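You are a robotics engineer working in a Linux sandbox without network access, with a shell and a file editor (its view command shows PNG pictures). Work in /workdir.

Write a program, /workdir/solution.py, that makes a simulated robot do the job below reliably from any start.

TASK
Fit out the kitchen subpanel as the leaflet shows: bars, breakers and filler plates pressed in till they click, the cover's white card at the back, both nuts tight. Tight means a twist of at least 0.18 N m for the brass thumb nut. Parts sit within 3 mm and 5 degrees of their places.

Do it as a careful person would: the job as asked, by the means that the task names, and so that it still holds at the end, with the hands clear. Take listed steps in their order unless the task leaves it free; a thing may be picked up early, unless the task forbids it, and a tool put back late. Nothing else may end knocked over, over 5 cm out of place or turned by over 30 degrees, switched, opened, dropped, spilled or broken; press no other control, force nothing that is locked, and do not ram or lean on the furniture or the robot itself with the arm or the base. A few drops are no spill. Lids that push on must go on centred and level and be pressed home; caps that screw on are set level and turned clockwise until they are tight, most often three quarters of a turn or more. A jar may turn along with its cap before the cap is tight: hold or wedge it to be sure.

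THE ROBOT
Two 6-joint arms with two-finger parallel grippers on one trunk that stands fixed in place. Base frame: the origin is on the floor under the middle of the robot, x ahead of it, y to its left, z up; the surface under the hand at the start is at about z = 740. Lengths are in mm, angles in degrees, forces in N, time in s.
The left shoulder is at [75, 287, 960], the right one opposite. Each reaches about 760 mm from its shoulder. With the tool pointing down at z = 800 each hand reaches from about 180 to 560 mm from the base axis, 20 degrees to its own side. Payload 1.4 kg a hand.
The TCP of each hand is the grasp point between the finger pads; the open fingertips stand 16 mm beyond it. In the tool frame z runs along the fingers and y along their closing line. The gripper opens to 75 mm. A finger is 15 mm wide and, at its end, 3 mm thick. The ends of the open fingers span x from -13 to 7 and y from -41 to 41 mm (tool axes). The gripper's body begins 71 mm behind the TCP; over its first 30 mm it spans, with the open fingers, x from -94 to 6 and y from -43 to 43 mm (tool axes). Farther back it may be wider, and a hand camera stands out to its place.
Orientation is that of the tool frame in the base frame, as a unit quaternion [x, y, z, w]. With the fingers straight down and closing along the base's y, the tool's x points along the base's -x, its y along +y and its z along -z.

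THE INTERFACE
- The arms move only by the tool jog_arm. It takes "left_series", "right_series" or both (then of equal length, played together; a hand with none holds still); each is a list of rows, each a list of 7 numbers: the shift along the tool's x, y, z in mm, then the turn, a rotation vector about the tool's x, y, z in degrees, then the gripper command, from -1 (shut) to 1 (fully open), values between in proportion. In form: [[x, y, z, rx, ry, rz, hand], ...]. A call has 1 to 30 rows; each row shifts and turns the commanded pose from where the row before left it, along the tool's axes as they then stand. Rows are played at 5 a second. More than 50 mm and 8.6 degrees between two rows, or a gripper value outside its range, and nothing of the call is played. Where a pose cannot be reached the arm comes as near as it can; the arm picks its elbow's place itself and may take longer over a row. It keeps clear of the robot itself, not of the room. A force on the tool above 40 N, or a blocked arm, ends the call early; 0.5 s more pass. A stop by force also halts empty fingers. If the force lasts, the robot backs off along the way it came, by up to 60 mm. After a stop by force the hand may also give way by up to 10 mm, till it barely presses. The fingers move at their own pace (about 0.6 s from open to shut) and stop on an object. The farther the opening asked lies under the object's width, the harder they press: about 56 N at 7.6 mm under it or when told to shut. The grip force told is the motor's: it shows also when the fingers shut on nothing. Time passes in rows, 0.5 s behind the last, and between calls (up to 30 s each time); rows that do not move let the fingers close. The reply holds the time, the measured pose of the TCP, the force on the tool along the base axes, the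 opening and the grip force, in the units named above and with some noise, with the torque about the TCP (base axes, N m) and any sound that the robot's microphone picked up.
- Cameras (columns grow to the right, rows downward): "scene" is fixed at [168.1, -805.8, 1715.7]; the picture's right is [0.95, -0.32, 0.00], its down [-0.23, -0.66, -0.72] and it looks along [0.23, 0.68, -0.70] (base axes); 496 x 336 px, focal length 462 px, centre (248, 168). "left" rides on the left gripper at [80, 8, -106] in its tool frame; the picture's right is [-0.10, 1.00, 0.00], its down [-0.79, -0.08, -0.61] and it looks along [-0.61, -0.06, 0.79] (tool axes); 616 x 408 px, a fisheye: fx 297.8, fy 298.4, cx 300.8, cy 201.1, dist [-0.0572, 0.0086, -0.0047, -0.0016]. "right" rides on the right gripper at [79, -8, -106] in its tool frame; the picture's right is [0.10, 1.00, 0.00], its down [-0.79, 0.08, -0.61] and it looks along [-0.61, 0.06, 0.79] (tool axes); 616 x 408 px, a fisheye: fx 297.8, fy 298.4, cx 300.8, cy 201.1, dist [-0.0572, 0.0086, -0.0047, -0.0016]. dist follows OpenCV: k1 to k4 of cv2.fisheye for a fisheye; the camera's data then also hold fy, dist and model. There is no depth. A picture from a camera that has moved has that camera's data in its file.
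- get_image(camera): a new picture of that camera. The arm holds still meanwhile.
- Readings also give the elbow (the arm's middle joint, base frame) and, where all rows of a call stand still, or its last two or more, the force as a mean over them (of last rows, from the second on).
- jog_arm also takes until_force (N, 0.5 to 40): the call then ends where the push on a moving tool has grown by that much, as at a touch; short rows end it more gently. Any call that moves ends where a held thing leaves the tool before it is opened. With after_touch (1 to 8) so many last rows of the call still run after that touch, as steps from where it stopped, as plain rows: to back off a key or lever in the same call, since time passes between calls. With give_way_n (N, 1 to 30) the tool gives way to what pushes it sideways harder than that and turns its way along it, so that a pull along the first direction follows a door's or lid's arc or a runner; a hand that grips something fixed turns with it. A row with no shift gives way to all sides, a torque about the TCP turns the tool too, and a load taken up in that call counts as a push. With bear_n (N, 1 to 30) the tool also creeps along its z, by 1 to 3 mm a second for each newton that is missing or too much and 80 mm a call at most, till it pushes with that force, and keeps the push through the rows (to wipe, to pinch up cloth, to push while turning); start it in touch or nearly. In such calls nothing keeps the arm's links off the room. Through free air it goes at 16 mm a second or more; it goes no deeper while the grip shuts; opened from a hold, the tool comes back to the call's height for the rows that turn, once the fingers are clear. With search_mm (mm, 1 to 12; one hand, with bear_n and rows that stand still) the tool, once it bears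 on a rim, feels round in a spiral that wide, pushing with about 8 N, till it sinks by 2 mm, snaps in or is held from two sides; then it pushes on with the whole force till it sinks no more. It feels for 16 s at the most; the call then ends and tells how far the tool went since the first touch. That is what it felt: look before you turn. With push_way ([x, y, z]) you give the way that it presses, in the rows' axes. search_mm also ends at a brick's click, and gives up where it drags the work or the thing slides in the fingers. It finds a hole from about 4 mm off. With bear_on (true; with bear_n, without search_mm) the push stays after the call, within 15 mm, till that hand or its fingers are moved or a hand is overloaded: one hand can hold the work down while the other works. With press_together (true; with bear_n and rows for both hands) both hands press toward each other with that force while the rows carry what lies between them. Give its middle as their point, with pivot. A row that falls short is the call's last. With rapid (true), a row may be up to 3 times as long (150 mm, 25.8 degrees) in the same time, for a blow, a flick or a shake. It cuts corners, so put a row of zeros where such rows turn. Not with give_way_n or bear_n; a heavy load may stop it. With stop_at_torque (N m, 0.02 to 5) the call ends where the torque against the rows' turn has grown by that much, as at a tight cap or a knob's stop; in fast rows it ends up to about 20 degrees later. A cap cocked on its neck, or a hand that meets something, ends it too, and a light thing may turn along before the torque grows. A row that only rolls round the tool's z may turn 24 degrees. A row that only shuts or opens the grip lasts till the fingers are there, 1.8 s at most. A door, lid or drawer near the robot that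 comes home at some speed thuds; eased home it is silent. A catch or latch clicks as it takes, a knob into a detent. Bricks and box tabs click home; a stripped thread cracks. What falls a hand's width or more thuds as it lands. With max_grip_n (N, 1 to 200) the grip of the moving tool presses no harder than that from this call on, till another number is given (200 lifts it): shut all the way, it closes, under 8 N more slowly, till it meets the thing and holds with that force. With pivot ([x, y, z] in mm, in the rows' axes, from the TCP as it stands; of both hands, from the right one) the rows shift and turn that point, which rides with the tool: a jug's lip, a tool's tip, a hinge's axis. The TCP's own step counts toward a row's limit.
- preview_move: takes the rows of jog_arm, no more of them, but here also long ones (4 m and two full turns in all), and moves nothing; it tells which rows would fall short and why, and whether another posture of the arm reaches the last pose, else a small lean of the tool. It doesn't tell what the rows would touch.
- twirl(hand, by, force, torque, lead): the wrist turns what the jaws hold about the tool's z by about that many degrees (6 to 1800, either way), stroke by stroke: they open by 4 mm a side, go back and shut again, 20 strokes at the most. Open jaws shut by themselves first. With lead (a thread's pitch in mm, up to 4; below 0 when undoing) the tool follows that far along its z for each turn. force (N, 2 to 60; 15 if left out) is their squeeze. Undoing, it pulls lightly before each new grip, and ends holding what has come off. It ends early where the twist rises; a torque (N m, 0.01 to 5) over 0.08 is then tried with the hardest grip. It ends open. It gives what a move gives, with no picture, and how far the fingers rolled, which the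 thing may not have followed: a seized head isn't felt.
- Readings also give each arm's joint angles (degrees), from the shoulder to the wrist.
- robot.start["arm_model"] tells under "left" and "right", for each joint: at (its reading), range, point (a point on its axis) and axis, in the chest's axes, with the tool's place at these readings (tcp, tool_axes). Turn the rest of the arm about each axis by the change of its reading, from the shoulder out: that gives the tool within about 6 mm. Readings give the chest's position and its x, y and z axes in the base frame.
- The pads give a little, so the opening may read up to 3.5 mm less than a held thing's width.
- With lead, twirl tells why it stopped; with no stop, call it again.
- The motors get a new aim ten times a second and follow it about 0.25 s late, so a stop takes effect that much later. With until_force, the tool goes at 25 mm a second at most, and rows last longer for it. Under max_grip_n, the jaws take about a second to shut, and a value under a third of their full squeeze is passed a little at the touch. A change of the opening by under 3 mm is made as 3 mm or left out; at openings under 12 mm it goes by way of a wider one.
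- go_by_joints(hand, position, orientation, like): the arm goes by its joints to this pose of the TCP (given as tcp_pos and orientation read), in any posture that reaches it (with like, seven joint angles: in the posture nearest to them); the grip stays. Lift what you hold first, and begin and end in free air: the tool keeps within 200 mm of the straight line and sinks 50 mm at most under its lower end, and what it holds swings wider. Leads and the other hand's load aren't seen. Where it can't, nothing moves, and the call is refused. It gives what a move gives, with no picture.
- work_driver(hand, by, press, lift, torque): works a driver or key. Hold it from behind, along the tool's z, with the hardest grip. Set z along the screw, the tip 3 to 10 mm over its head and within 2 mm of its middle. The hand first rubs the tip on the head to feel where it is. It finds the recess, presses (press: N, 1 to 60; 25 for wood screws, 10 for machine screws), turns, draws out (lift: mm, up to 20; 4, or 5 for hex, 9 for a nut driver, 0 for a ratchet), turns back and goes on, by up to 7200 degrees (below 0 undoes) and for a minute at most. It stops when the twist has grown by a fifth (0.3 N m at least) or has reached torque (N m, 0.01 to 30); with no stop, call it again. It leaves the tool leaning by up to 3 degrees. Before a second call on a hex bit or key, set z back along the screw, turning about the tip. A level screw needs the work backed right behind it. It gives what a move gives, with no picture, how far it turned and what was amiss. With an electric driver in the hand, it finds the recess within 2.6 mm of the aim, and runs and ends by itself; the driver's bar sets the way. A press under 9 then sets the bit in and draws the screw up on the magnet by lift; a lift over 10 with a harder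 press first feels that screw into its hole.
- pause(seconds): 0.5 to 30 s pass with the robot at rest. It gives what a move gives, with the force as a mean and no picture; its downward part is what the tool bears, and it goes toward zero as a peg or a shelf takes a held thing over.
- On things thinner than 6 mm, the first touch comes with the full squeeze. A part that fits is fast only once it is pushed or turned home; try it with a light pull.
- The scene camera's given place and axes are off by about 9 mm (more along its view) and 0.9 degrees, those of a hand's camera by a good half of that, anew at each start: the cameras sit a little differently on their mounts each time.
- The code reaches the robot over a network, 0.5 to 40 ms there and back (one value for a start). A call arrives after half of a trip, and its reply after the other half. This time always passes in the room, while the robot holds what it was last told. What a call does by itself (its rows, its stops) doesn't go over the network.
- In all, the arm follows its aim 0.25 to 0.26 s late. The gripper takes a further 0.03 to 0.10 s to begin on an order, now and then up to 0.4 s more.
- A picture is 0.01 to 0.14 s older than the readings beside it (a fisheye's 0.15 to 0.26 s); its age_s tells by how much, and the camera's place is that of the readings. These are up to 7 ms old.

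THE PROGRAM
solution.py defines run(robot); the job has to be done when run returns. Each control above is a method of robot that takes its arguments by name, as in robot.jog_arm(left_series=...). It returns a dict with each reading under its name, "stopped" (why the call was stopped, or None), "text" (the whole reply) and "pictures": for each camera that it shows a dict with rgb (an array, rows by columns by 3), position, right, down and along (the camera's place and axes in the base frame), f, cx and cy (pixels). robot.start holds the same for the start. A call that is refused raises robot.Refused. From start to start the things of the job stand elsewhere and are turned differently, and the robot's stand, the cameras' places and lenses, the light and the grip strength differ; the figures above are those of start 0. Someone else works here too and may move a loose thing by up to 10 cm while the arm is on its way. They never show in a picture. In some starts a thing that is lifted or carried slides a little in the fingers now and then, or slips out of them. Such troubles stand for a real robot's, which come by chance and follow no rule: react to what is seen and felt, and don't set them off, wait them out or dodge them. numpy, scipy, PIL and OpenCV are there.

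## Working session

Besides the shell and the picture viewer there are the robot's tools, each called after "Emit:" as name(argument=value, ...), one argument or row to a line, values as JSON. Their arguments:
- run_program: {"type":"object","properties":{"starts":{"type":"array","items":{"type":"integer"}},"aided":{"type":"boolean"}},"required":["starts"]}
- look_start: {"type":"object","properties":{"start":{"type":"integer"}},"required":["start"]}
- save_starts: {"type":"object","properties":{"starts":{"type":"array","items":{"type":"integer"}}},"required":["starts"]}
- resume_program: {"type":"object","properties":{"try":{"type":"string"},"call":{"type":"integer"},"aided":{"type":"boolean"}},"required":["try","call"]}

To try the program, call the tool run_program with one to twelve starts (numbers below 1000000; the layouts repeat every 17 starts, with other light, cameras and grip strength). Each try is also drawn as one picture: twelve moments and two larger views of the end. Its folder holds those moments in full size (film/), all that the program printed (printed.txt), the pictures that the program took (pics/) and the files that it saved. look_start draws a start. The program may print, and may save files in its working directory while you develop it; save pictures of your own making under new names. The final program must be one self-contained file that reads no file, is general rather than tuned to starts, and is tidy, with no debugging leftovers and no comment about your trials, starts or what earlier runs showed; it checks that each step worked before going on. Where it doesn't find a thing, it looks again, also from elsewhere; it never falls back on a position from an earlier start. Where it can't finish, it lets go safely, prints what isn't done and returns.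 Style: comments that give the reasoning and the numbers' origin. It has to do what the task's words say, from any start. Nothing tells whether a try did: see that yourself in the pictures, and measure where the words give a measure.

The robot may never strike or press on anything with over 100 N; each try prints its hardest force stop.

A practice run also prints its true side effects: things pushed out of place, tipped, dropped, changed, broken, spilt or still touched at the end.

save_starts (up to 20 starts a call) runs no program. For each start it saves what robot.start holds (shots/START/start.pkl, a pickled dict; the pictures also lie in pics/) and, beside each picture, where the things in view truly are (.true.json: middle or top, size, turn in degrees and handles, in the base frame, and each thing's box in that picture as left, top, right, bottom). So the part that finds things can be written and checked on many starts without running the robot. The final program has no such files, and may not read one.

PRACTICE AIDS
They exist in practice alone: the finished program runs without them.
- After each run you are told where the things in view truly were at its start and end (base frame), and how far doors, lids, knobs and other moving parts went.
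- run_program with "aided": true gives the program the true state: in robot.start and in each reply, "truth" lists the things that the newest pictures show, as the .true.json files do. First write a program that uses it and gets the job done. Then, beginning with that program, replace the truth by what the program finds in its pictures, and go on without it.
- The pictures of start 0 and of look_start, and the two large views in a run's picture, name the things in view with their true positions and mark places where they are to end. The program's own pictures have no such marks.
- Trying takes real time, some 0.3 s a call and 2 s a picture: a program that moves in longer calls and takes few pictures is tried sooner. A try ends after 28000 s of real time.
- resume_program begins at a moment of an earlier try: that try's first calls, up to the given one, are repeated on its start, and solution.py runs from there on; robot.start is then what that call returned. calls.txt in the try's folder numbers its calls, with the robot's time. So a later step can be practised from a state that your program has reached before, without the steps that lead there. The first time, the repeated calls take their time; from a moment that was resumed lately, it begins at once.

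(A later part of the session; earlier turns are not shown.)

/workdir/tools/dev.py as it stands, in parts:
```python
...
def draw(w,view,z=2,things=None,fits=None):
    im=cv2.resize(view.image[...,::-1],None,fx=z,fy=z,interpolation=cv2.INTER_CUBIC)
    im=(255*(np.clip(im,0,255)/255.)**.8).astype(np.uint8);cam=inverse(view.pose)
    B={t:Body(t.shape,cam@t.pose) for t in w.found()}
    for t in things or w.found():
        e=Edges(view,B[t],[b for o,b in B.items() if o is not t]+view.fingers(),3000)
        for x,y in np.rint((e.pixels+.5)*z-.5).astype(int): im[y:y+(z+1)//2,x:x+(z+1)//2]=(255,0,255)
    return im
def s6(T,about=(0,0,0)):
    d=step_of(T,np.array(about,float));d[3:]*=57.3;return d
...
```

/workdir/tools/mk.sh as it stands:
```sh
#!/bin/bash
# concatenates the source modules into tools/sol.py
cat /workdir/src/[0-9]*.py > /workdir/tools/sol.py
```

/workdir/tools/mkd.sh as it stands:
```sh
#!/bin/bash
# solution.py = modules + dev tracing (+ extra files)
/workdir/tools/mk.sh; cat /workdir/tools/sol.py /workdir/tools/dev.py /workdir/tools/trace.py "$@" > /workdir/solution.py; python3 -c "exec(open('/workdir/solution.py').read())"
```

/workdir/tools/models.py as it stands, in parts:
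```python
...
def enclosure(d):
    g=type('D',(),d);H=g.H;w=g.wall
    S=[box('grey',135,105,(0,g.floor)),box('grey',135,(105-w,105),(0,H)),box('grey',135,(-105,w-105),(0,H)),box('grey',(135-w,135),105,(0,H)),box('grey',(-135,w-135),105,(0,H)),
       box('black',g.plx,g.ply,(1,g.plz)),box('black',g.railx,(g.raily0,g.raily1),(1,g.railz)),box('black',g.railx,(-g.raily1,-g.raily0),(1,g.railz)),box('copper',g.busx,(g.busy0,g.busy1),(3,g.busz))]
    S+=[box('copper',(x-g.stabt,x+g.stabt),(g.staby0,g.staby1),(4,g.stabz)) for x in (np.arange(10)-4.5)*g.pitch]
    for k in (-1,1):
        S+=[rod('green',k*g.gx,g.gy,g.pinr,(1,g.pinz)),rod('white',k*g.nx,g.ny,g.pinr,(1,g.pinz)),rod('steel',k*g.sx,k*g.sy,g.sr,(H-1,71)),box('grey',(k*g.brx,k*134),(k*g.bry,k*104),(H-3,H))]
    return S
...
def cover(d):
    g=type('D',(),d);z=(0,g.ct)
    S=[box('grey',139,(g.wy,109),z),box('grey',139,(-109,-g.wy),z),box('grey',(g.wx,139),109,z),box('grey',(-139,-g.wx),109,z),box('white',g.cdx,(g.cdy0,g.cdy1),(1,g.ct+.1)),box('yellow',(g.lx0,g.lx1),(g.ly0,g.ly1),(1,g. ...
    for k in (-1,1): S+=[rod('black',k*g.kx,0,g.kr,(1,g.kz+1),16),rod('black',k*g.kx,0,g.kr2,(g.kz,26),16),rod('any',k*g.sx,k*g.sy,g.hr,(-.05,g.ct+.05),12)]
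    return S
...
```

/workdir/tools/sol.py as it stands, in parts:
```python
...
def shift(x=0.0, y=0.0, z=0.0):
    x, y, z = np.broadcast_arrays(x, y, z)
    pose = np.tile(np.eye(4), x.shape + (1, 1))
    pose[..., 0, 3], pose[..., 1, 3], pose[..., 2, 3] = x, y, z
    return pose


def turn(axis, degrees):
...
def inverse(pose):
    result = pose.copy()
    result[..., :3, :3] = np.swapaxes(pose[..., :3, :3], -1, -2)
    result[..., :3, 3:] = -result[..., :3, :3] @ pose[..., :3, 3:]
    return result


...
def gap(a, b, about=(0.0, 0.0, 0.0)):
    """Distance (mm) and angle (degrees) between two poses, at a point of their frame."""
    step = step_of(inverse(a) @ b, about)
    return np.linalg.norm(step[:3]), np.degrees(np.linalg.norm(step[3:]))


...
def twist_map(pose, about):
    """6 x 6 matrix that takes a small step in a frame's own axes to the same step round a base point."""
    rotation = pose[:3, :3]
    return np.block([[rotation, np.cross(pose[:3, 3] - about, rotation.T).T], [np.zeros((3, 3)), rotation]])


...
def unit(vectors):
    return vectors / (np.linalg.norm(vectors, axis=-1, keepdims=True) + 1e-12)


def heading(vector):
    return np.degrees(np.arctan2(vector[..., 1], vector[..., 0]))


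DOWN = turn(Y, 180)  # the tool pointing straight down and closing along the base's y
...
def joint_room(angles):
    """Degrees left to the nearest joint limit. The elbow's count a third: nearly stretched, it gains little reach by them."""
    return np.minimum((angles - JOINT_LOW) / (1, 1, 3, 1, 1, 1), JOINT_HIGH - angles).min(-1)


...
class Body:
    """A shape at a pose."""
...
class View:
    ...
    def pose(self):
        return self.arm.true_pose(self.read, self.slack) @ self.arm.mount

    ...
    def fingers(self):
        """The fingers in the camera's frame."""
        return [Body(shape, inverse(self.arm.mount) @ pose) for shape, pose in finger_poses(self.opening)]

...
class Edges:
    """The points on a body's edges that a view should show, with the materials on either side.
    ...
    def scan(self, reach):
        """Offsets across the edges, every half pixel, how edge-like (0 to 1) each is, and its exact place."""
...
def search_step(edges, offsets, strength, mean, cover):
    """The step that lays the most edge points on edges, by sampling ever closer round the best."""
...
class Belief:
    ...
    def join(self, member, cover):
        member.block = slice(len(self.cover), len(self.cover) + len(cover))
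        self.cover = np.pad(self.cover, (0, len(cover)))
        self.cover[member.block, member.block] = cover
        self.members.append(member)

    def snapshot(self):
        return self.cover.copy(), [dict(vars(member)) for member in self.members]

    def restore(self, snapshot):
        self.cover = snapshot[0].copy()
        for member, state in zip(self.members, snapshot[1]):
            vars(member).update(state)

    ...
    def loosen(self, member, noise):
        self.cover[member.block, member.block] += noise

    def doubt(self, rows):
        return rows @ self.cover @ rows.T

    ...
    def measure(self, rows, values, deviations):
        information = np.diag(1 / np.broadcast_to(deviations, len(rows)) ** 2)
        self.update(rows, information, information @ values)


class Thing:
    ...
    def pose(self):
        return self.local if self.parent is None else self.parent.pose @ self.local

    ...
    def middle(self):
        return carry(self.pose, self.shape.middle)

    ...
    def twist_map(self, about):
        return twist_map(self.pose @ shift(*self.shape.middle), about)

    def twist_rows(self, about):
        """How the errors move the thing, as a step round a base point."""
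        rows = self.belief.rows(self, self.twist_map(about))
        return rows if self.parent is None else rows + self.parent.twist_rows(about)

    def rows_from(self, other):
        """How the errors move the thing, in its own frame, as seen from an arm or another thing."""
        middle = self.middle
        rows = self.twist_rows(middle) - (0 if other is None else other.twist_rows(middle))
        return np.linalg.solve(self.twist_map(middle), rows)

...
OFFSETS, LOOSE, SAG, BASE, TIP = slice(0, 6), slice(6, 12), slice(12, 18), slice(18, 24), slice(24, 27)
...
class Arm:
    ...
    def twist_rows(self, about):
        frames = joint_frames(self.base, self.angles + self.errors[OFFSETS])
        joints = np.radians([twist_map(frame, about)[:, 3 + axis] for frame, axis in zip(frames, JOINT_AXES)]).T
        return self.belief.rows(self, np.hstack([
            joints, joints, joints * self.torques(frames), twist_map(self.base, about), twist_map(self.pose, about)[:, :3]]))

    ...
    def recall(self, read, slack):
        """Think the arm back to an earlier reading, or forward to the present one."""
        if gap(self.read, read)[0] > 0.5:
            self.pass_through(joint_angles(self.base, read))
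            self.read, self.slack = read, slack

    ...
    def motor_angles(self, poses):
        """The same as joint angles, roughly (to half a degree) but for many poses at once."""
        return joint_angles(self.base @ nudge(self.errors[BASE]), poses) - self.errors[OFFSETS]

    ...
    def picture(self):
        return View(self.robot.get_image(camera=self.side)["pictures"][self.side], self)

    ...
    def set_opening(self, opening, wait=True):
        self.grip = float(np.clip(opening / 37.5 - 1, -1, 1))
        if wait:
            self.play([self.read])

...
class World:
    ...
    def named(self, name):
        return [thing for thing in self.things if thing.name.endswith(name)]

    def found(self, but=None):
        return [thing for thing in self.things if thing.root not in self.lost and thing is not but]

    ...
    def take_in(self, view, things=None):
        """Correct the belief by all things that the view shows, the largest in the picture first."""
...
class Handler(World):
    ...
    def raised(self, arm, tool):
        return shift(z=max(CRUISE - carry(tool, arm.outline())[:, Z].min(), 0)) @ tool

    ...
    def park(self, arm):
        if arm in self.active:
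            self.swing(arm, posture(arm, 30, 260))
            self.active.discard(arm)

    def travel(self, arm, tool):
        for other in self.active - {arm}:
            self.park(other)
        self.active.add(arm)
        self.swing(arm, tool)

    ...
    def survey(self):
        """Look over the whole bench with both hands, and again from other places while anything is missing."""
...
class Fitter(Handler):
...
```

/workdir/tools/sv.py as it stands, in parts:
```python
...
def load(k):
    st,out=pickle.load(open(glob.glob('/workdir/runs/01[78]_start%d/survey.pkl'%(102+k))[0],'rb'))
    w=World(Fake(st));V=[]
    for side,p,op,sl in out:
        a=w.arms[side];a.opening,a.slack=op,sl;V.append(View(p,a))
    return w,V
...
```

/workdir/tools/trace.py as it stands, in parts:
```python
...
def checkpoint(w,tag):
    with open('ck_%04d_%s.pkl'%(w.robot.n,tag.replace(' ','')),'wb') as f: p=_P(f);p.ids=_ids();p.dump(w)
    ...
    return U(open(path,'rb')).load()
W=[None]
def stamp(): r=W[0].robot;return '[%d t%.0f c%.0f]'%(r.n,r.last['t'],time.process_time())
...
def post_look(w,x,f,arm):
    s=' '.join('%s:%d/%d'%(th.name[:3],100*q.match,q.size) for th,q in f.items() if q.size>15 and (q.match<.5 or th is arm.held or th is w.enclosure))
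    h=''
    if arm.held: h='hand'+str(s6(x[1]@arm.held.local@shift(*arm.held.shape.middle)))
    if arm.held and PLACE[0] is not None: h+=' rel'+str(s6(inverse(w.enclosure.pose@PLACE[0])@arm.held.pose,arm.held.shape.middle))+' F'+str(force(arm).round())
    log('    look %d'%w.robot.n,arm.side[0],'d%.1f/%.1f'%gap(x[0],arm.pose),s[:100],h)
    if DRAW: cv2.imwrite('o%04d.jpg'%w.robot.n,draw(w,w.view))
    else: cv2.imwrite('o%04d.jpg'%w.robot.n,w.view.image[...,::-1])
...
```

```bash
cd /workdir; cat tools/mont.py; ls runs/021_start1 | head -80 | tr '\n' ' '; cat runs/021_start1/calls.txt | sed -n 85,115p | cut -c1-200
```

```text
import sys,cv2,numpy as np
def mont(files,out,cols=2,scale=1.0):
    ims=[cv2.imread(f) if isinstance(f,str) else f for f in files]
    ims=[cv2.resize(i,None,fx=scale,fy=scale,interpolation=cv2.INTER_CUBIC) for i in ims]
    h=max(i.shape[0] for i in ims);w=max(i.shape[1] for i in ims)
    rows=(len(ims)+cols-1)//cols
    M=np.zeros((rows*h,cols*w,3),np.uint8)
    for k,i in enumerate(ims):
        r,c=divmod(k,cols);M[r*h:r*h+i.shape[0],c*w:c*w+i.shape[1]]=i
    cv2.imwrite(out,M)
if __name__=='__main__':
    mont(sys.argv[4:],sys.argv[1],int(sys.argv[2]),float(sys.argv[3]))
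calls.txt ck_0030_neutralbar.pkl ck_0039_held.pkl ck_0043_lost.pkl ck_0050_held.pkl ck_0077_groundbar.pkl ck_0115_lost.pkl film film.png log.txt o0032.jpg o0034.jpg o0039.jpg o0041.jpg o0043.jpg o0046.jpg o0048.jpg o0050.jpg o0052.jpg o0054.jpg o0056.jpg o0058.jpg o0060.jpg o0062.jpg o0066.jpg o0068.jpg o0070.jpg o0072.jpg o0074.jpg o0080.jpg o0082.jpg o0084.jpg o0086.jpg o0088.jpg o0097.jpg o0099.jpg o0106.jpg o0108.jpg o0115.jpg o0117.jpg o0119.jpg o0121.jpg o0123.jpg o0125.jpg o0130.jpg pics printed.txt solution.py 85 154.0 s jog_arm
86 154.0 s get_image
87 156.1 s jog_arm
88 156.1 s get_image
89 157.5 s jog_arm
90 158.4 s jog_arm
91 159.4 s jog_arm
92 160.4 s jog_arm
93 161.9 s jog_arm
94 162.8 s jog_arm
95 164.8 s jog_arm
96 165.8 s jog_arm
97 165.8 s get_image
98 167.9 s jog_arm
99 168.0 s get_image
100 169.2 s jog_arm
101 170.1 s jog_arm
102 171.6 s jog_arm
103 172.5 s jog_arm
104 174.6 s jog_arm
105 175.6 s jog_arm
106 175.7 s get_image
107 177.7 s jog_arm
108 177.8 s get_image
109 178.9 s jog_arm
110 179.9 s jog_arm
111 181.3 s jog_arm
112 182.3 s jog_arm
113 184.5 s jog_arm
114 186.1 s jog_arm
115 186.1 s get_image
```

View /workdir/runs/021_start1/o0060.jpg

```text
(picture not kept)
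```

```bash
cd /workdir; python3 tools/mont.py v/a.png 2 0.75 runs/021_start5/o0033.jpg runs/021_start5/o0049.jpg runs/021_start5/o0086.jpg runs/021_start1/o0099.jpg
```

```text
(no output)
```

View /workdir/v/a.png

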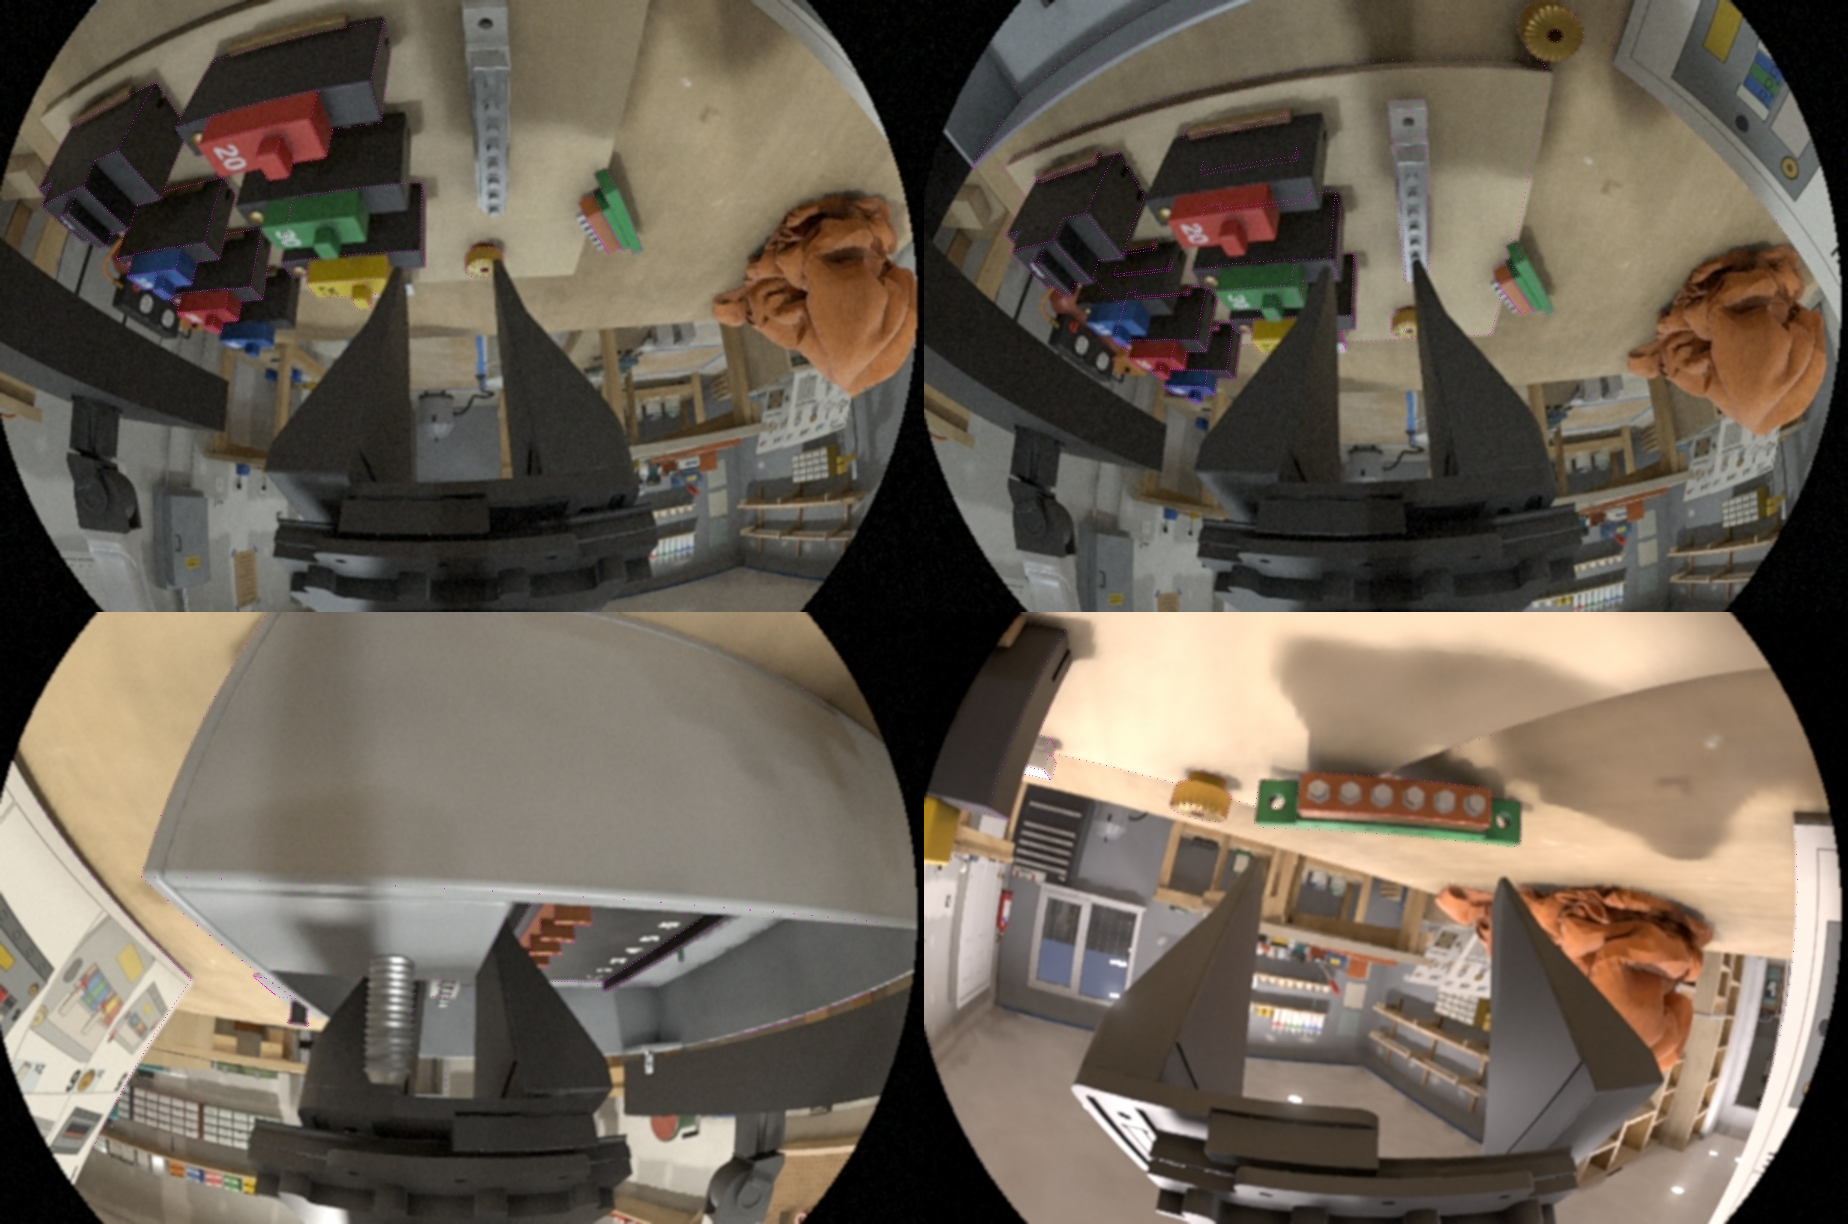

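```bash
cd /workdir; df -h . | tail -1; du -sh runs/021_start1 runs; ls runs/021_start1/pics | head -8; cat runs/021_start1/pics/$(ls runs/021_start1/pics | grep json | sed -n 20p); echo; ls shots/1/pics; python3 -c "
import json;print(json.dumps(json.load(open('shots/1/pics/000_scene.true.json')))[:900])"; cat tools/sv.py
```

```text
/dev/vda        252G  2.6G   79G   4% /
30M	runs/021_start1
818M	runs
000_left.json
000_left.png
000_right.json
000_right.png
000_scene.json
000_scene.png
003_left.json
003_left.png
{"position": [480.8, -278.5, 962.5], "right": [-0.9987, -0.0171, 0.0474], "down": [0.0245, 0.6556, 0.7548], "along": [-0.044, 0.755, -0.6543], "f": 297.8, "cx": 300.8, "cy": 201.1, "fy": 298.4, "dist": [-0.0572, 0.0086, -0.0047, -0.0016], "model": "fisheye", "age_s": 0.23}
000_left.json
000_left.png
000_left.true.json
000_right.json
000_right.png
000_right.true.json
000_scene.json
000_scene.png
000_scene.true.json
{"time_s": 0.0, "things": [{"name": "subpanel enclosure", "centre": [355.0, 49.0, 775.0], "size": [270.0, 210.0, 71.0], "yaw": 3.0, "tilt": 0, "foot_top_z": [740.0, 811.0], "box": [227, 108, 316, 174]}, {"name": "subpanel cover", "centre": [388.0, 440.0, 753.0], "size": [278.0, 218.0, 26.0], "yaw": -18.0, "tilt": 0, "foot_top_z": [740.0, 766.0], "box": [161, 187, 287, 296]}, {"name": "black double breaker", "centre": [295.0, -127.0, 782.0], "size": [37.0, 76.0, 67.0], "yaw": -90.0, "tilt": 0, "foot_top_z": [749.0, 816.0], "box": [289, 99, 312, 119]}, {"name": "red single breaker", "centre": [405.0, -117.0, 782.0], "size": [18.0, 76.0, 67.0], "yaw": -90.0, "tilt": 0, "foot_top_z": [749.0, 816.0], "box": [261, 96, 282, 114]}, {"name": "red single breaker", "centre": [295.0, -250.0, 782.0], "size": [18.0, 76.0, 67.0], "yaw": -90.0, "tilt": 0, "foot_top_z":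 [749.0, 816.0], "box": [307, 85, 3
import glob,pickle,os,sys
os.system('/workdir/tools/mk.sh');exec(open('/workdir/tools/sol.py').read());exec(open('/workdir/tools/dev.py').read())
log=print
from base import truth
class Fake:
    def __init__(s,st): s.start=st
def load(k):
    st,out=pickle.load(open(glob.glob('/workdir/runs/01[78]_start%d/survey.pkl'%(102+k))[0],'rb'))
    w=World(Fake(st));V=[]
    for side,p,op,sl in out:
        a=w.arms[side];a.opening,a.slack=op,sl;V.append(View(p,a))
    return w,V
def ortho(v,z=740,x0=100,x1=1100,y0=-700,y1=1100,s=2.5):
    xs,ys=np.meshgrid(np.arange(x1,x0,-s),np.arange(y1,y0,-s),indexing='ij');P=np.stack([xs,ys,xs*0+z],-1).reshape(-1,3)
    c=carry(inverse(v.pose),P);px=v.project(c);ok=v.clear[v.cells(px)]
    return v.image[v.cells(px)].reshape(*xs.shape,3),(ok/np.linalg.norm(c,axis=1)).reshape(xs.shape)
```

```bash
cd /workdir; ls runs/021_start5/pics | tr '\n' ' ' | cut -c1-700; echo; cat > tools/rp.py <<'EOF'
# replay helpers: rp(run, call) -> world before that look, with a robot that returns that picture
import glob,pickle,os,sys,json
os.system('/workdir/tools/mk.sh');exec(open('/workdir/tools/sol.py').read());exec(open('/workdir/tools/dev.py').read())
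_t=open('/workdir/tools/trace.py').read();exec(_t[:_t.index('W=[None]')])
log=print
def pic(run,n):
    f=glob.glob('/workdir/runs/%s/pics/%03d_*.json'%(run,n))[0];p=json.load(open(f));p['rgb']=cv2.imread(f[:-4]+'png')[...,::-1].copy()
    return f.split('_')[-1][:-5],p
class Fake:
    def __init__(s,run): s.run,s.n=run,0
    def get_image(s,camera): 
        side,p=pic(s.run,s.k);return {'pictures':{side:p}}
def rp(run,n,ck=None):
    r=Fake(run);f=glob.glob('/workdir/runs/%s/ck_%04d_%s*.pkl'%(run,ck or n-1,'' if ck else 'look'))[0];w=restore(f,r);r.k=n
    return w,w.arms[pic(run,n)[0]]
def show(fits): return ' '.join('%s:%d/%d'%(th.name[:3],100*q.match,q.size) for th,q in fits.items() if q.size>10)
EOF
cat > tools/t19.py <<'EOF'
exec(open('/workdir/tools/rp.py').read())
w,a=rp('021_start5',33,30)
a.opening=29.5
v=a.picture();a.recall(v.read,v.slack)
print(a.angles)
cam=v.pose[:3,3];th=w.named('neutral bar')[0]
print('doubt',np.diag(w.belief.doubt(th.rows_from(a)))**.5*[1,1,1,57,57,57])
p0=a.pose;t0=inverse(a.pose)@th.pose
snap=w.belief.snapshot()
print(show(w.take_in(v)))
w.belief.restore(snap);w.belief.cover[a.block,a.block]*=9
print(show(w.take_in(v,w.named('red breaker')[:1])));print(show(w.take_in(v)))
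print(s6(inverse(p0)@a.pose),s6(inverse(t0)@inverse(a.pose)@th.pose))
print(a.errors[:24].round(2))
cv2.imwrite('v/a.png',draw(w,v))
EOF
python3 tools/t19.py
```

```text
000_left.json 000_left.png 000_right.json 000_right.png 000_scene.json 000_scene.png 003_left.json 003_left.png 006_left.json 006_left.png 008_left.json 008_left.png 010_left.json 010_left.png 013_left.json 013_left.png 016_left.json 016_left.png 018_left.json 018_left.png 022_right.json 022_right.png 024_right.json 024_right.png 027_right.json 027_right.png 029_right.json 029_right.png 032_right.json 032_right.png 034_right.json 034_right.png 037_right.json 037_right.png 041_left.json 041_left.png 045_right.json 045_right.png 047_right.json 047_right.png 050_right.json 050_right.png 053_right.json 053_right.png 055_right.json 055_right.png 057_right.json 057_right.png 061_left.json 061_left
Traceback (most recent call last):
  File "/workdir/tools/t19.py", line 2, in <module>
    w,a=rp('021_start5',33,30)
        ~~^^^^^^^^^^^^^^^^^^^^
  File "<string>", line 15, in rp
  File "<string>", line 7, in pic
IndexError: list index out of range
```

```bash
cd /workdir; python3 - <<'EOF'
s=open('tools/rp.py').read()
s=s.replace("""    f=glob.glob('/workdir/runs/%s/pics/%03d_*.json'%(run,n))[0];p""","""    calls=[int(l.split()[0]) for l in open('/workdir/runs/%s/calls.txt'%run) if 'get_image' in l]
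    f=sorted([f for f in glob.glob('/workdir/runs/%s/pics/*.json'%run) if '/000_' not in f],key=lambda f:int(f.split('/')[-1].split('_')[0]))[calls.index(n)];p""")
open('tools/rp.py','w').write(s)
EOF
python3 tools/t19.py
```

```text
[-42.4  72.5 -71.6 -24.2 -22.  -43.2]
doubt [1.5 1.7 1.7 0.3 0.2 0.3]
car:17/173 neu:14/91 red:11/164 gre:14/158 bla:31/121 yel:18/149 blu:21/127 gro:39/130 red:19/126 blu:31/132 fil:10/26 nut:9/42
red:64/196
car:62/162 neu:56/117 red:73/170 gre:62/153 bla:74/152 yel:66/132 blu:63/141 gro:70/129 red:64/115 blu:75/114 fil:55/17 nut:70/37
[ 8.3 -7.8  4.   0.7  0.4  0.3] [-5.7 -9.8  7.9 -0.5  0.5  0.4]
[ -0.4   0.2  -3.2   5.   -0.4  -0.5  -0.1   0.1   0.1   0.1  -0.1  -0.3   0.    0.1   0.1   0.6   0.5   0.   -2.6   3.9 -12.8  -0.   -0.   -0. ]
```

```bash
cd /workdir; cat > tools/x8.py <<'EOF'

def _run(robot):
    w=Fitter(robot);w.survey();checkpoint(w,'surveyed');rng=np.random.default_rng(1);out=[]
    for arm in w.arms.values():
        n=0;arm.set_opening(50,wait=False);P=[]
        while len(P)<34:
            th=[w.enclosure,w.carrier][rng.integers(2)]
            p=th.middle[:2]+rng.uniform(-130,130,2);tilt=rng.uniform(0,55);d=rng.uniform(0,360)
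            T=shift(*p,rng.uniform(865,930))@turn(Z,d)@turn(Y,tilt)@turn(Z,rng.uniform(0,360))@DOWN
            T=w.raised(arm,T);ang=arm.motor_angles(T)
            if joint_room(ang)<1.5 or T[2,3]>960: continue
            if len(P)%2 and ang[2]>-45: continue
            c=T@arm.mount
            if not any(np.dot(unit(t.middle-c[:3,3]),unit(c[:3,2]-.3*c[:3,1]))>.8 for t in (w.enclosure,w.carrier)): continue
            P.append((T,ang))
        while P:
            k=np.argmin([np.abs(a-arm.angles).sum() for _,a in P]);T,_=P.pop(k)
            w.travel(arm,T)
            out.append((arm.side,robot.n+1,arm.opening,arm.slack.copy(),{k:v for k,v in robot.last.items() if k not in('pictures','text')}));robot.get_image(camera=arm.side)
            log(arm.side,arm.angles,np.array(robot.last[arm.side+'_joint angles']))
        w.park(arm)
    pickle.dump(out,open('cal.pkl','wb'))
EOF
tools/mkd.sh tools/x8.py
```

```text
(no output)
```

Emit:
run_program(
  starts=[5,1],
  aided=true,
)

```text
start 5: the program ran to its end; ended at 242 s after 169 calls; force stops 0; side effects: none; picture: runs/022_start5/film.png
truly, at the start (base frame, mm): subpanel enclosure middle [364.0, 141.0, 775.0], turned -82.0 degrees; subpanel cover middle [406.0, 430.0, 753.0], turned -176.0 degrees; black double breaker middle [295.0, -77.0, 782.0], turned -90.0 degrees; red single breaker middle [405.0, -67.0, 782.0], turned -90.0 degrees; red single breaker middle [295.0, -200.0, 782.0], turned -90.0 degrees; yellow single breaker middle [405.0, -173.0, 782.0], turned -90.0 degrees; blue single breaker middle [295.0, -145.0, 782.0], turned -90.0 degrees; green single breaker middle [405.0, -120.0, 782.0], turned -90.0 degrees; blue single breaker middle [295.0, -255.0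, 782.0], turned -90.0 degrees; white neutral bar middle [480.0, -118.0, 761.0], turned -90.0 degrees; green ground bar middle [555.0, -204.0, 755.0], turned -63.0 degrees; white filler plate middle [397.0, -220.0, 756.0], turned -90.0 degrees; white filler plate middle [397.0, -270.0, 756.0], turned -90.0 degrees; brass thumb nut middle [474.0, -241.0, 757.0], turned -116.0 degrees; brass thumb nut middle [540.0, -18.0, 748.0], turned -45.0 degrees; breaker carrier middle [390.0, -165.0, 748.0], turned -90.0 degrees
truly, at the end (base frame, mm): subpanel enclosure middle [364.0, 141.0, 775.0], turned -82.0 degrees; subpanel cover middle [406.0, 430.0, 753.0], turned -176.0 degrees; black double breaker middle [295.0, -77.0, 782.0], turned -90.0 degrees; red single breaker middle [405.0, -67.0, 782.0], turned -90.0 degrees; red single breaker middle [295.0, -200.0, 782.0], turned -90.0 degrees; yellow single breaker middle [405.0, -173.0, 782.0], turned -90.0 degrees; blue single breaker middle [295.0, -145.0, 782.0], turned -90.0 degrees; green single breaker middle [405.0, -120.0, 782.0], turned -90.0 degrees; blue single breaker middle [295.0, -255.0, 782.0], turned -90.0 degrees; white neutral bar middle [480.0, -118.0, 761.0], turned -90.0 degrees; green ground bar middle [555.0, -204.0, 755.0], turned -63.0 degrees; white filler plate middle [397.0, -220.0, 756.0], turned -90.0 degrees; white filler plate middle [397.0, -270.0, 756.0], turned -90.0 degrees; brass thumb nut middle [474.0, -241.0, 757.0], turned -116.0 degrees; brass thumb nut middle [540.0, -18.0, 748.0], turned -45.0 degrees; breaker carrier middle [390.0, -165.0, 748.0], turned -90.0 degrees

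start 1: the program ran to its end; ended at 243 s after 169 calls; force stops 0; side effects: none; picture: runs/022_start1/film.png
truly, at the start (base frame, mm): subpanel enclosure middle [355.0, 49.0, 775.0], turned 3.0 degrees; subpanel cover middle [388.0, 440.0, 753.0], turned -18.0 degrees; black double breaker middle [295.0, -127.0, 782.0], turned -90.0 degrees; red single breaker middle [405.0, -117.0, 782.0], turned -90.0 degrees; red single breaker middle [295.0, -250.0, 782.0], turned -90.0 degrees; yellow single breaker middle [405.0, -223.0, 782.0], turned -90.0 degrees; blue single breaker middle [295.0, -195.0, 782.0], turned -90.0 degrees; green single breaker middle [405.0, -170.0, 782.0], turned -90.0 degrees; blue single breaker middle [295.0, -305.0, 782.0], turned -90.0 degrees; white neutral bar middle [480.0, -168.0, 761.0], turned -90.0 degrees; green ground bar middle [553.0, -248.0, 756.0], turned -154.0 degrees; white filler plate middle [397.0, -270.0, 756.0], turned -90.0 degrees; white filler plate middle [397.0, -320.0, 756.0], turned -90.0 degrees; brass thumb nut middle [497.0, -312.0, 757.0], turned -168.0 degrees; brass thumb nut middle [544.0, 5.0, 748.0], turned 57.0 degrees; breaker carrier middle [390.0, -215.0, 748.0], turned -90.0 degrees
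truly, at the end (base frame, mm): subpanel enclosure middle [355.0, 49.0, 775.0], turned 3.0 degrees; subpanel cover middle [388.0, 440.0, 753.0], turned -18.0 degrees; black double breaker middle [295.0, -127.0, 782.0], turned -90.0 degrees; red single breaker middle [405.0, -117.0, 782.0], turned -90.0 degrees; red single breaker middle [295.0, -250.0, 782.0], turned -90.0 degrees; yellow single breaker middle [405.0, -223.0, 782.0], turned -90.0 degrees; blue single breaker middle [295.0, -195.0, 782.0], turned -90.0 degrees; green single breaker middle [405.0, -170.0, 782.0], turned -90.0 degrees; blue single breaker middle [295.0, -305.0, 782.0], turned -90.0 degrees; white neutral bar middle [480.0, -168.0, 761.0], turned -90.0 degrees; green ground bar middle [553.0, -248.0, 756.0], turned -154.0 degrees; white filler plate middle [397.0, -270.0, 756.0], turned -90.0 degrees; white filler plate middle [397.0, -320.0, 756.0], turned -90.0 degrees; brass thumb nut middle [497.0, -312.0, 757.0], turned -168.0 degrees; brass thumb nut middle [544.0, 5.0, 748.0], turned 57.0 degrees; breaker carrier middle [390.0, -215.0, 748.0], turned -90.0 degrees
```

```bash
cd /workdir; head -30 runs/022_start5/log.txt | tail -11; cat > tools/t20.py <<'EOF'
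exec(open('/workdir/tools/rp.py').read())
run=sys.argv[1]
r=Fake(run);w=restore(glob.glob('runs/%s/ck_*surveyed.pkl'%run)[0],r);cal=pickle.load(open('runs/%s/cal.pkl'%run,'rb'))
class Joint: pass
def align(w,v,cover):
    about=v.pose[:3,3]+200*v.pose[:3,2];cam=inverse(v.pose);B={t:Body(t.shape,cam@t.pose) for t in w.found()}
    J,T,S=[],[],[]
    for t in B:
        e=Edges(v,B[t],[b for o,b in B.items() if o is not t]+v.fingers(),150)
        if len(e.trust): off,s,_=e.scan(30);J.append(e.jacobian@np.linalg.inv(t.twist_map(about)));T.append(e.trust);S.append(s)
    j=Joint();j.jacobian,j.trust=np.vstack(J),np.hstack(T)
    rows=v.arm.twist_rows(about)
    return rows,search_step(j,off,np.vstack(S),np.zeros(6),cover(rows))
res=[]
for rnd in range(2):
  for k,(side,n,op,sl,rep) in enumerate(cal):
    a=w.arms[side];a.opening,a.slack=op,sl;r.k=n;v=a.picture();a.recall(v.read,v.slack)
    if rnd: a.errors=res[k]['errors'];a.known_pose=None
    p0=a.pose
    nz=np.zeros(27);nz[LOOSE]=.3**2;nz[TIP]=2**2;w.belief.loosen(a,np.diag(nz))
    if not rnd:
        for it in range(2):
            rows,s=align(w,v,lambda rows:w.belief.doubt(rows)*(1.5,.3)[it])
            keep=w.belief.cover.copy();w.belief.measure(rows,-s,[.3]*3+[.001]*3);w.belief.cover=keep
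    f=w.take_in(v);f=w.take_in(v) if not rnd else f
    m=sum(q.match*q.size for q in f.values())/sum(q.size for q in f.values())
    d=dict(side=side,cam=v.pose,errors=a.errors.copy(),slack=sl,rep=rep,read=v.read,match=m,cover=w.belief.doubt(a.twist_rows(a.pose[:3,3])-w.enclosure.twist_rows(a.pose[:3,3])),mount=a.mount,tcp=a.pose)
    if rnd: res[k]=d
    else: res.append(d);print(side,k,a.angles,'m%.2f'%m,'d%.1f/%.1f'%gap(p0,a.pose),flush=True)
    a.errors[TIP]=0;a.errors[LOOSE]=0;a.known_pose=None
    if rnd: pass
pickle.dump(res,open('v/cal_%s.pkl'%run,'wb'))
for t in w.things: print(t.name,t.middle,heading(t.pose[:3,0]).round(1))
EOF
(python3 tools/t20.py 022_start5 > v/p1.txt 2>&1 &) ; sleep 2; python3 tools/t20.py 022_start1 > v/p2.txt 2>&1; sleep 5; cat v/p1.txt
```

```text
left [-26.6 -10.7  42.6 -47.3   1.4  13.1] [ 26.5 -10.7   0.  132.6  42.7  91.4  13. ]
left [-46.9  -2.5  38.8 -63.  -24.  -31.9] [ 46.9  -2.4   0.  128.8  27.   66.  -31.9]
left [  0.1  -6.8  47.7 -49.7 -28.5 -59.2] [ -0.2  -6.8   0.  137.7  40.3  61.4 -59.2]
left [-29.2  29.2   1.5 -29.3 -50.2 -37.9] [ 29.2  29.2   0.   91.6  60.7  39.8 -38. ]
left [-19.4  40.7 -18.7 -24.7   0.2 -19. ] [ 19.4  40.7   0.   71.3  65.3  90.3 -19.1]
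left [-26.5  53.6 -48.1  -5.8   2.  -41.5] [ 26.5  53.7   0.   41.8  84.3  92.  -41.5]
left [-10.7  60.1 -48.6  -6.3   0.9   2.8] [10.7 60.1  0.  41.3 83.8 91.   2.8]
left [-31.9  59.6 -51.5  -6.3  -5.9  24.2] [31.9 59.7  0.  38.3 83.9 84.1 24.1]
left [-54.2  62.8 -68.9  -7.4   5.   25. ] [54.2 62.9  0.  20.9 82.7 95.  25.1]
left [-47.   58.2 -48.9  -8.8 -21.6  52. ] [47.  58.3  0.  41.  81.3 68.5 52. ]
left [-51.9  55.3 -50.7 -20.5 -31.  -15.2] [ 51.9  55.2   0.   39.5  69.4  59.1 -15.1]
left 0 [-21.8   3.3  26.3 -39.4   1.9  10.9] m0.72 d3.7/0.5
left 1 [-26.7 -10.7  42.6 -47.3   1.4  13. ] m0.71 d4.8/0.5
left 2 [-47.   -2.5  38.9 -62.9 -24.  -31.8] m0.70 d4.3/0.8
left 3 [  0.2  -6.9  47.8 -49.6 -28.5 -59.2] m0.77 d5.9/0.3
left 4 [-29.2  29.2   1.6 -29.2 -50.2 -38.1] m0.70 d2.8/0.2
left 5 [-19.5  40.6 -18.6 -24.7   0.2 -19.1] m0.72 d2.6/0.8
left 6 [-26.6  53.6 -48.1  -5.6   2.  -41.4] m0.43 d6.0/1.1
left 7 [-10.8  60.  -48.5  -6.3   1.    2.9] m0.71 d2.6/0.7
left 8 [-31.9  59.6 -51.5  -6.2  -5.9  24.1] m0.72 d3.8/0.5
left 9 [-54.3  63.2 -69.7  -6.9   4.9  25.2] m0.69 d4.1/1.1
left 10 [-47.   58.3 -49.1  -8.6 -21.6  52. ] m0.68 d2.8/0.8
left 11 [-51.9  55.1 -50.4 -20.6 -31.  -15.2] m0.69 d2.5/0.8
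left 12 [-64.2  54.3 -48.7 -29.4 -10.2  -4.5] m0.69 d3.6/0.2
left 13 [-53.4  63.4 -62.2 -28.9 -18.8 -51.7] m0.72 d7.3/0.6
left 14 [-46.3  52.1 -46.  -28.9  -5.  -75.4] m0.73 d4.5/0.4
left 15 [-70.3  54.6 -49.4  -7.5   1.9 -98.2] m0.65 d2.3/0.7
left 16 [ -67.4   58.6  -46.3  -12.5   11.7 -105.7] m0.67 d1.9/0.4
left 17 [ -55.7   60.9  -53.8  -13.2   24.7 -116. ] m0.61 d3.3/0.2
left 18 [-77.7  61.7 -55.1  -7.5  15.8 -93.3] m0.72 d3.9/0.4
left 19 [ -71.7   66.5  -63.2  -31.1    4.3 -108. ] m0.72 d1.1/0.5
left 20 [-69.3  56.7 -37.5 -14.1  30.  -26.5] m0.72 d1.1/0.7
left 21 [-70.3  55.7 -47.7 -11.7  35.   79. ] m0.72 d2.8/0.5
left 22 [-55.6  44.1 -20.1 -12.1  35.9  65.1] m0.71 d1.0/0.2
left 23 [-72.8  30.1  -0.7 -55.3  36.3 113.8] m0.68 d3.5/0.4
left 24 [-33.9  30.3   3.1 -36.5 -13.4  84.6] m0.69 d2.4/0.3
left 25 [-36.8  40.4   1.2 -40.1 -50.3  83.3] m0.67 d2.3/0.6
left 26 [-14.9  31.4  18.3 -90.4 -39.1  78.9] m0.75 d4.1/0.7
left 27 [-13.   20.7  19.2 -24.5 -18.5  62.7] m0.70 d4.3/0.2
left 28 [ 12.4  -6.5  48.5 -29.  -29.3 108.9] m0.74 d7.0/0.8
left 29 [-39.   69.9 -55.9 -41.  -31.  117. ] m0.75 d5.6/0.5
left 30 [-28.3  70.6 -60.3 -35.8 -36.2  79.7] m0.71 d5.8/0.3
left 31 [-43.2  65.9 -63.3 -11.1   5.4 106. ] m0.73 d4.5/0.8
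left 32 [-35.8  44.4 -14.7 -70.  -26.7  19.6] m0.66 d3.5/1.0
left 33 [-48.8  27.5   9.2 -85.1   1.5  41.9] m0.73 d4.0/0.5
right 34 [ 18.1  26.5  -4.5 -20.4  11.7 -12. ] m0.72 d1.3/0.1
right 35 [ 40.   34.6  -6.2 -27.7   5.5 -29.8] m0.71 d2.5/0.1
right 36 [ 42.   52.9 -44.4 -36.8   2.8 -38.1] m0.75 d4.7/0.3
right 37 [ 52.3  63.1 -60.8 -19.7  -5.7 -14.9] m0.80 d3.7/0.9
right 38 [ 57.2  58.4 -48.8 -28.2   3.9  15.6] m0.78 d3.7/0.9
right 39 [ 59.8  57.1 -55.  -12.4  24.7  20.8] m0.75 d4.7/0.8
right 40 [ 65.1  60.3 -47.9  -4.3 -18.2  36.4] m0.77 d1.9/0.9
right 41 [ 31.7  52.7 -45.1  -8.1 -12.   64.7] m0.71 d3.2/0.6
right 42 [ 35.5  65.  -59.9  -5.8  -1.6  87.6] m0.70 d1.3/1.1
right 43 [ 29.8  62.8 -62.7  -7.2  35.2  95.4] m0.72 d4.1/0.6
right 44 [ 52.5  59.4 -57.8  -4.7  25.   92.7] m0.72 d2.3/0.6
right 45 [ 40.1  26.8   2.8 -27.7   0.8  99.2] m0.72 d2.8/0.7
right 46 [ 46.6  -4.2  36.  -34.6   0.9  80.8] m0.74 d1.8/0.7
right 47 [ 44.9  22.   24.3 -75.8 -25.8  92.1] m0.70 d4.4/0.8
right 48 [ 72.8  15.6  32.7 -99.2   1.8  98.2] m0.78 d3.7/0.5
right 49 [ 19.   16.   19.4 -31.1 -18.4 -10.5] m0.74 d2.4/0.4
right 50 [ 22.6  40.1 -19.7 -23.5   4.5  11.8] m0.73 d1.6/0.5
right 51 [  3.9  43.9 -24.6 -15.9  18.   16.1] m0.75 d4.3/0.2
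right 52 [-16.3  45.5 -13.2 -10.8  43.6  27.2] m0.69 d5.7/0.5
right 53 [  7.1  50.3 -32.5  -9.7   8.2 -27.4] m0.78 d1.2/0.5
right 54 [ 18.6  62.  -56.2 -11.1  10.2 -31.8] m0.77 d2.6/0.3
right 55 [ 23.6  57.6 -52.1 -12.9   2.8 -67. ] m0.69 d1.4/0.8
right 56 [ 59.   60.4 -61.4  -4.9   4.5 -69.4] m0.73 d3.9/0.4
right 57 [ 49.2  59.1 -48.8 -12.4   0.4 -87.7] m0.76 d3.0/0.8
right 58 [ 65.4  56.4 -48.  -16.1  -2.3 -80.6] m0.72 d3.1/0.7
right 59 [  62.8   54.8  -47.9   -7.9    8.4 -111.2] m0.77 d2.8/0.7
right 60 [ 35.8  60.5 -50.6  -5.2  34.2 -72.9] m0.73 d6.7/1.1
right 61 [ 25.4  64.9 -47.3 -20.   44.5 -89.7] m0.73 d2.6/0.6
right 62 [ 21.8  48.2 -30.4 -18.4  -9.2 -94.1] m0.70 d1.1/0.7
right 63 [  6.   40.7 -10.7 -25.6  31.4 -72.1] m0.72 d2.3/0.6
right 64 [-11.   33.3  -0.5 -32.1  24.4 -91.2] m0.77 d3.9/0.6
right 65 [ -20.6   16.2   25.8  -15.8   19.9 -108.7] m0.81 d3.8/0.7
right 66 [  79.5   31.2    6.8  -72.8  -40.9 -114.4] m0.78 d4.2/1.2
right 67 [ 45.1  59.8 -46.6 -39.6  40.1  -5.5] m0.78 d3.2/0.6
enclosure [333.3 137.7 773.3] -78.7
cover [359.8 428.1 751.1] -173.3
leaflet [640.3 178.  874.3] -3.7
red breaker [385.3 -68.8 782.4] -86.9
red breaker [ 282.  -208.4  782.5] -86.8
blue breaker [ 279.1 -153.2  782.3] -87.0
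blue breaker [ 285.  -263.7  782.6] -86.6
green breaker [ 388.2 -122.1  782.3] -86.9
yellow breaker [ 391.1 -175.3  782.5] -86.9
black breaker [275.5 -85.  781.9] -86.8
carrier [ 375.4 -168.2  748. ] 3.1
neutral bar [ 463.3 -116.4  760.7] 93.1
ground bar [ 543.2 -198.3  755.3] -59.9
filler [ 388.3 -273.1  756.4] -86.7
filler [ 385.6 -223.1  755.9] -87.0
nut [ 463.7 -239.8  757.7] 122.3
nut [518.2 -12.3 747.3] -44.6
```

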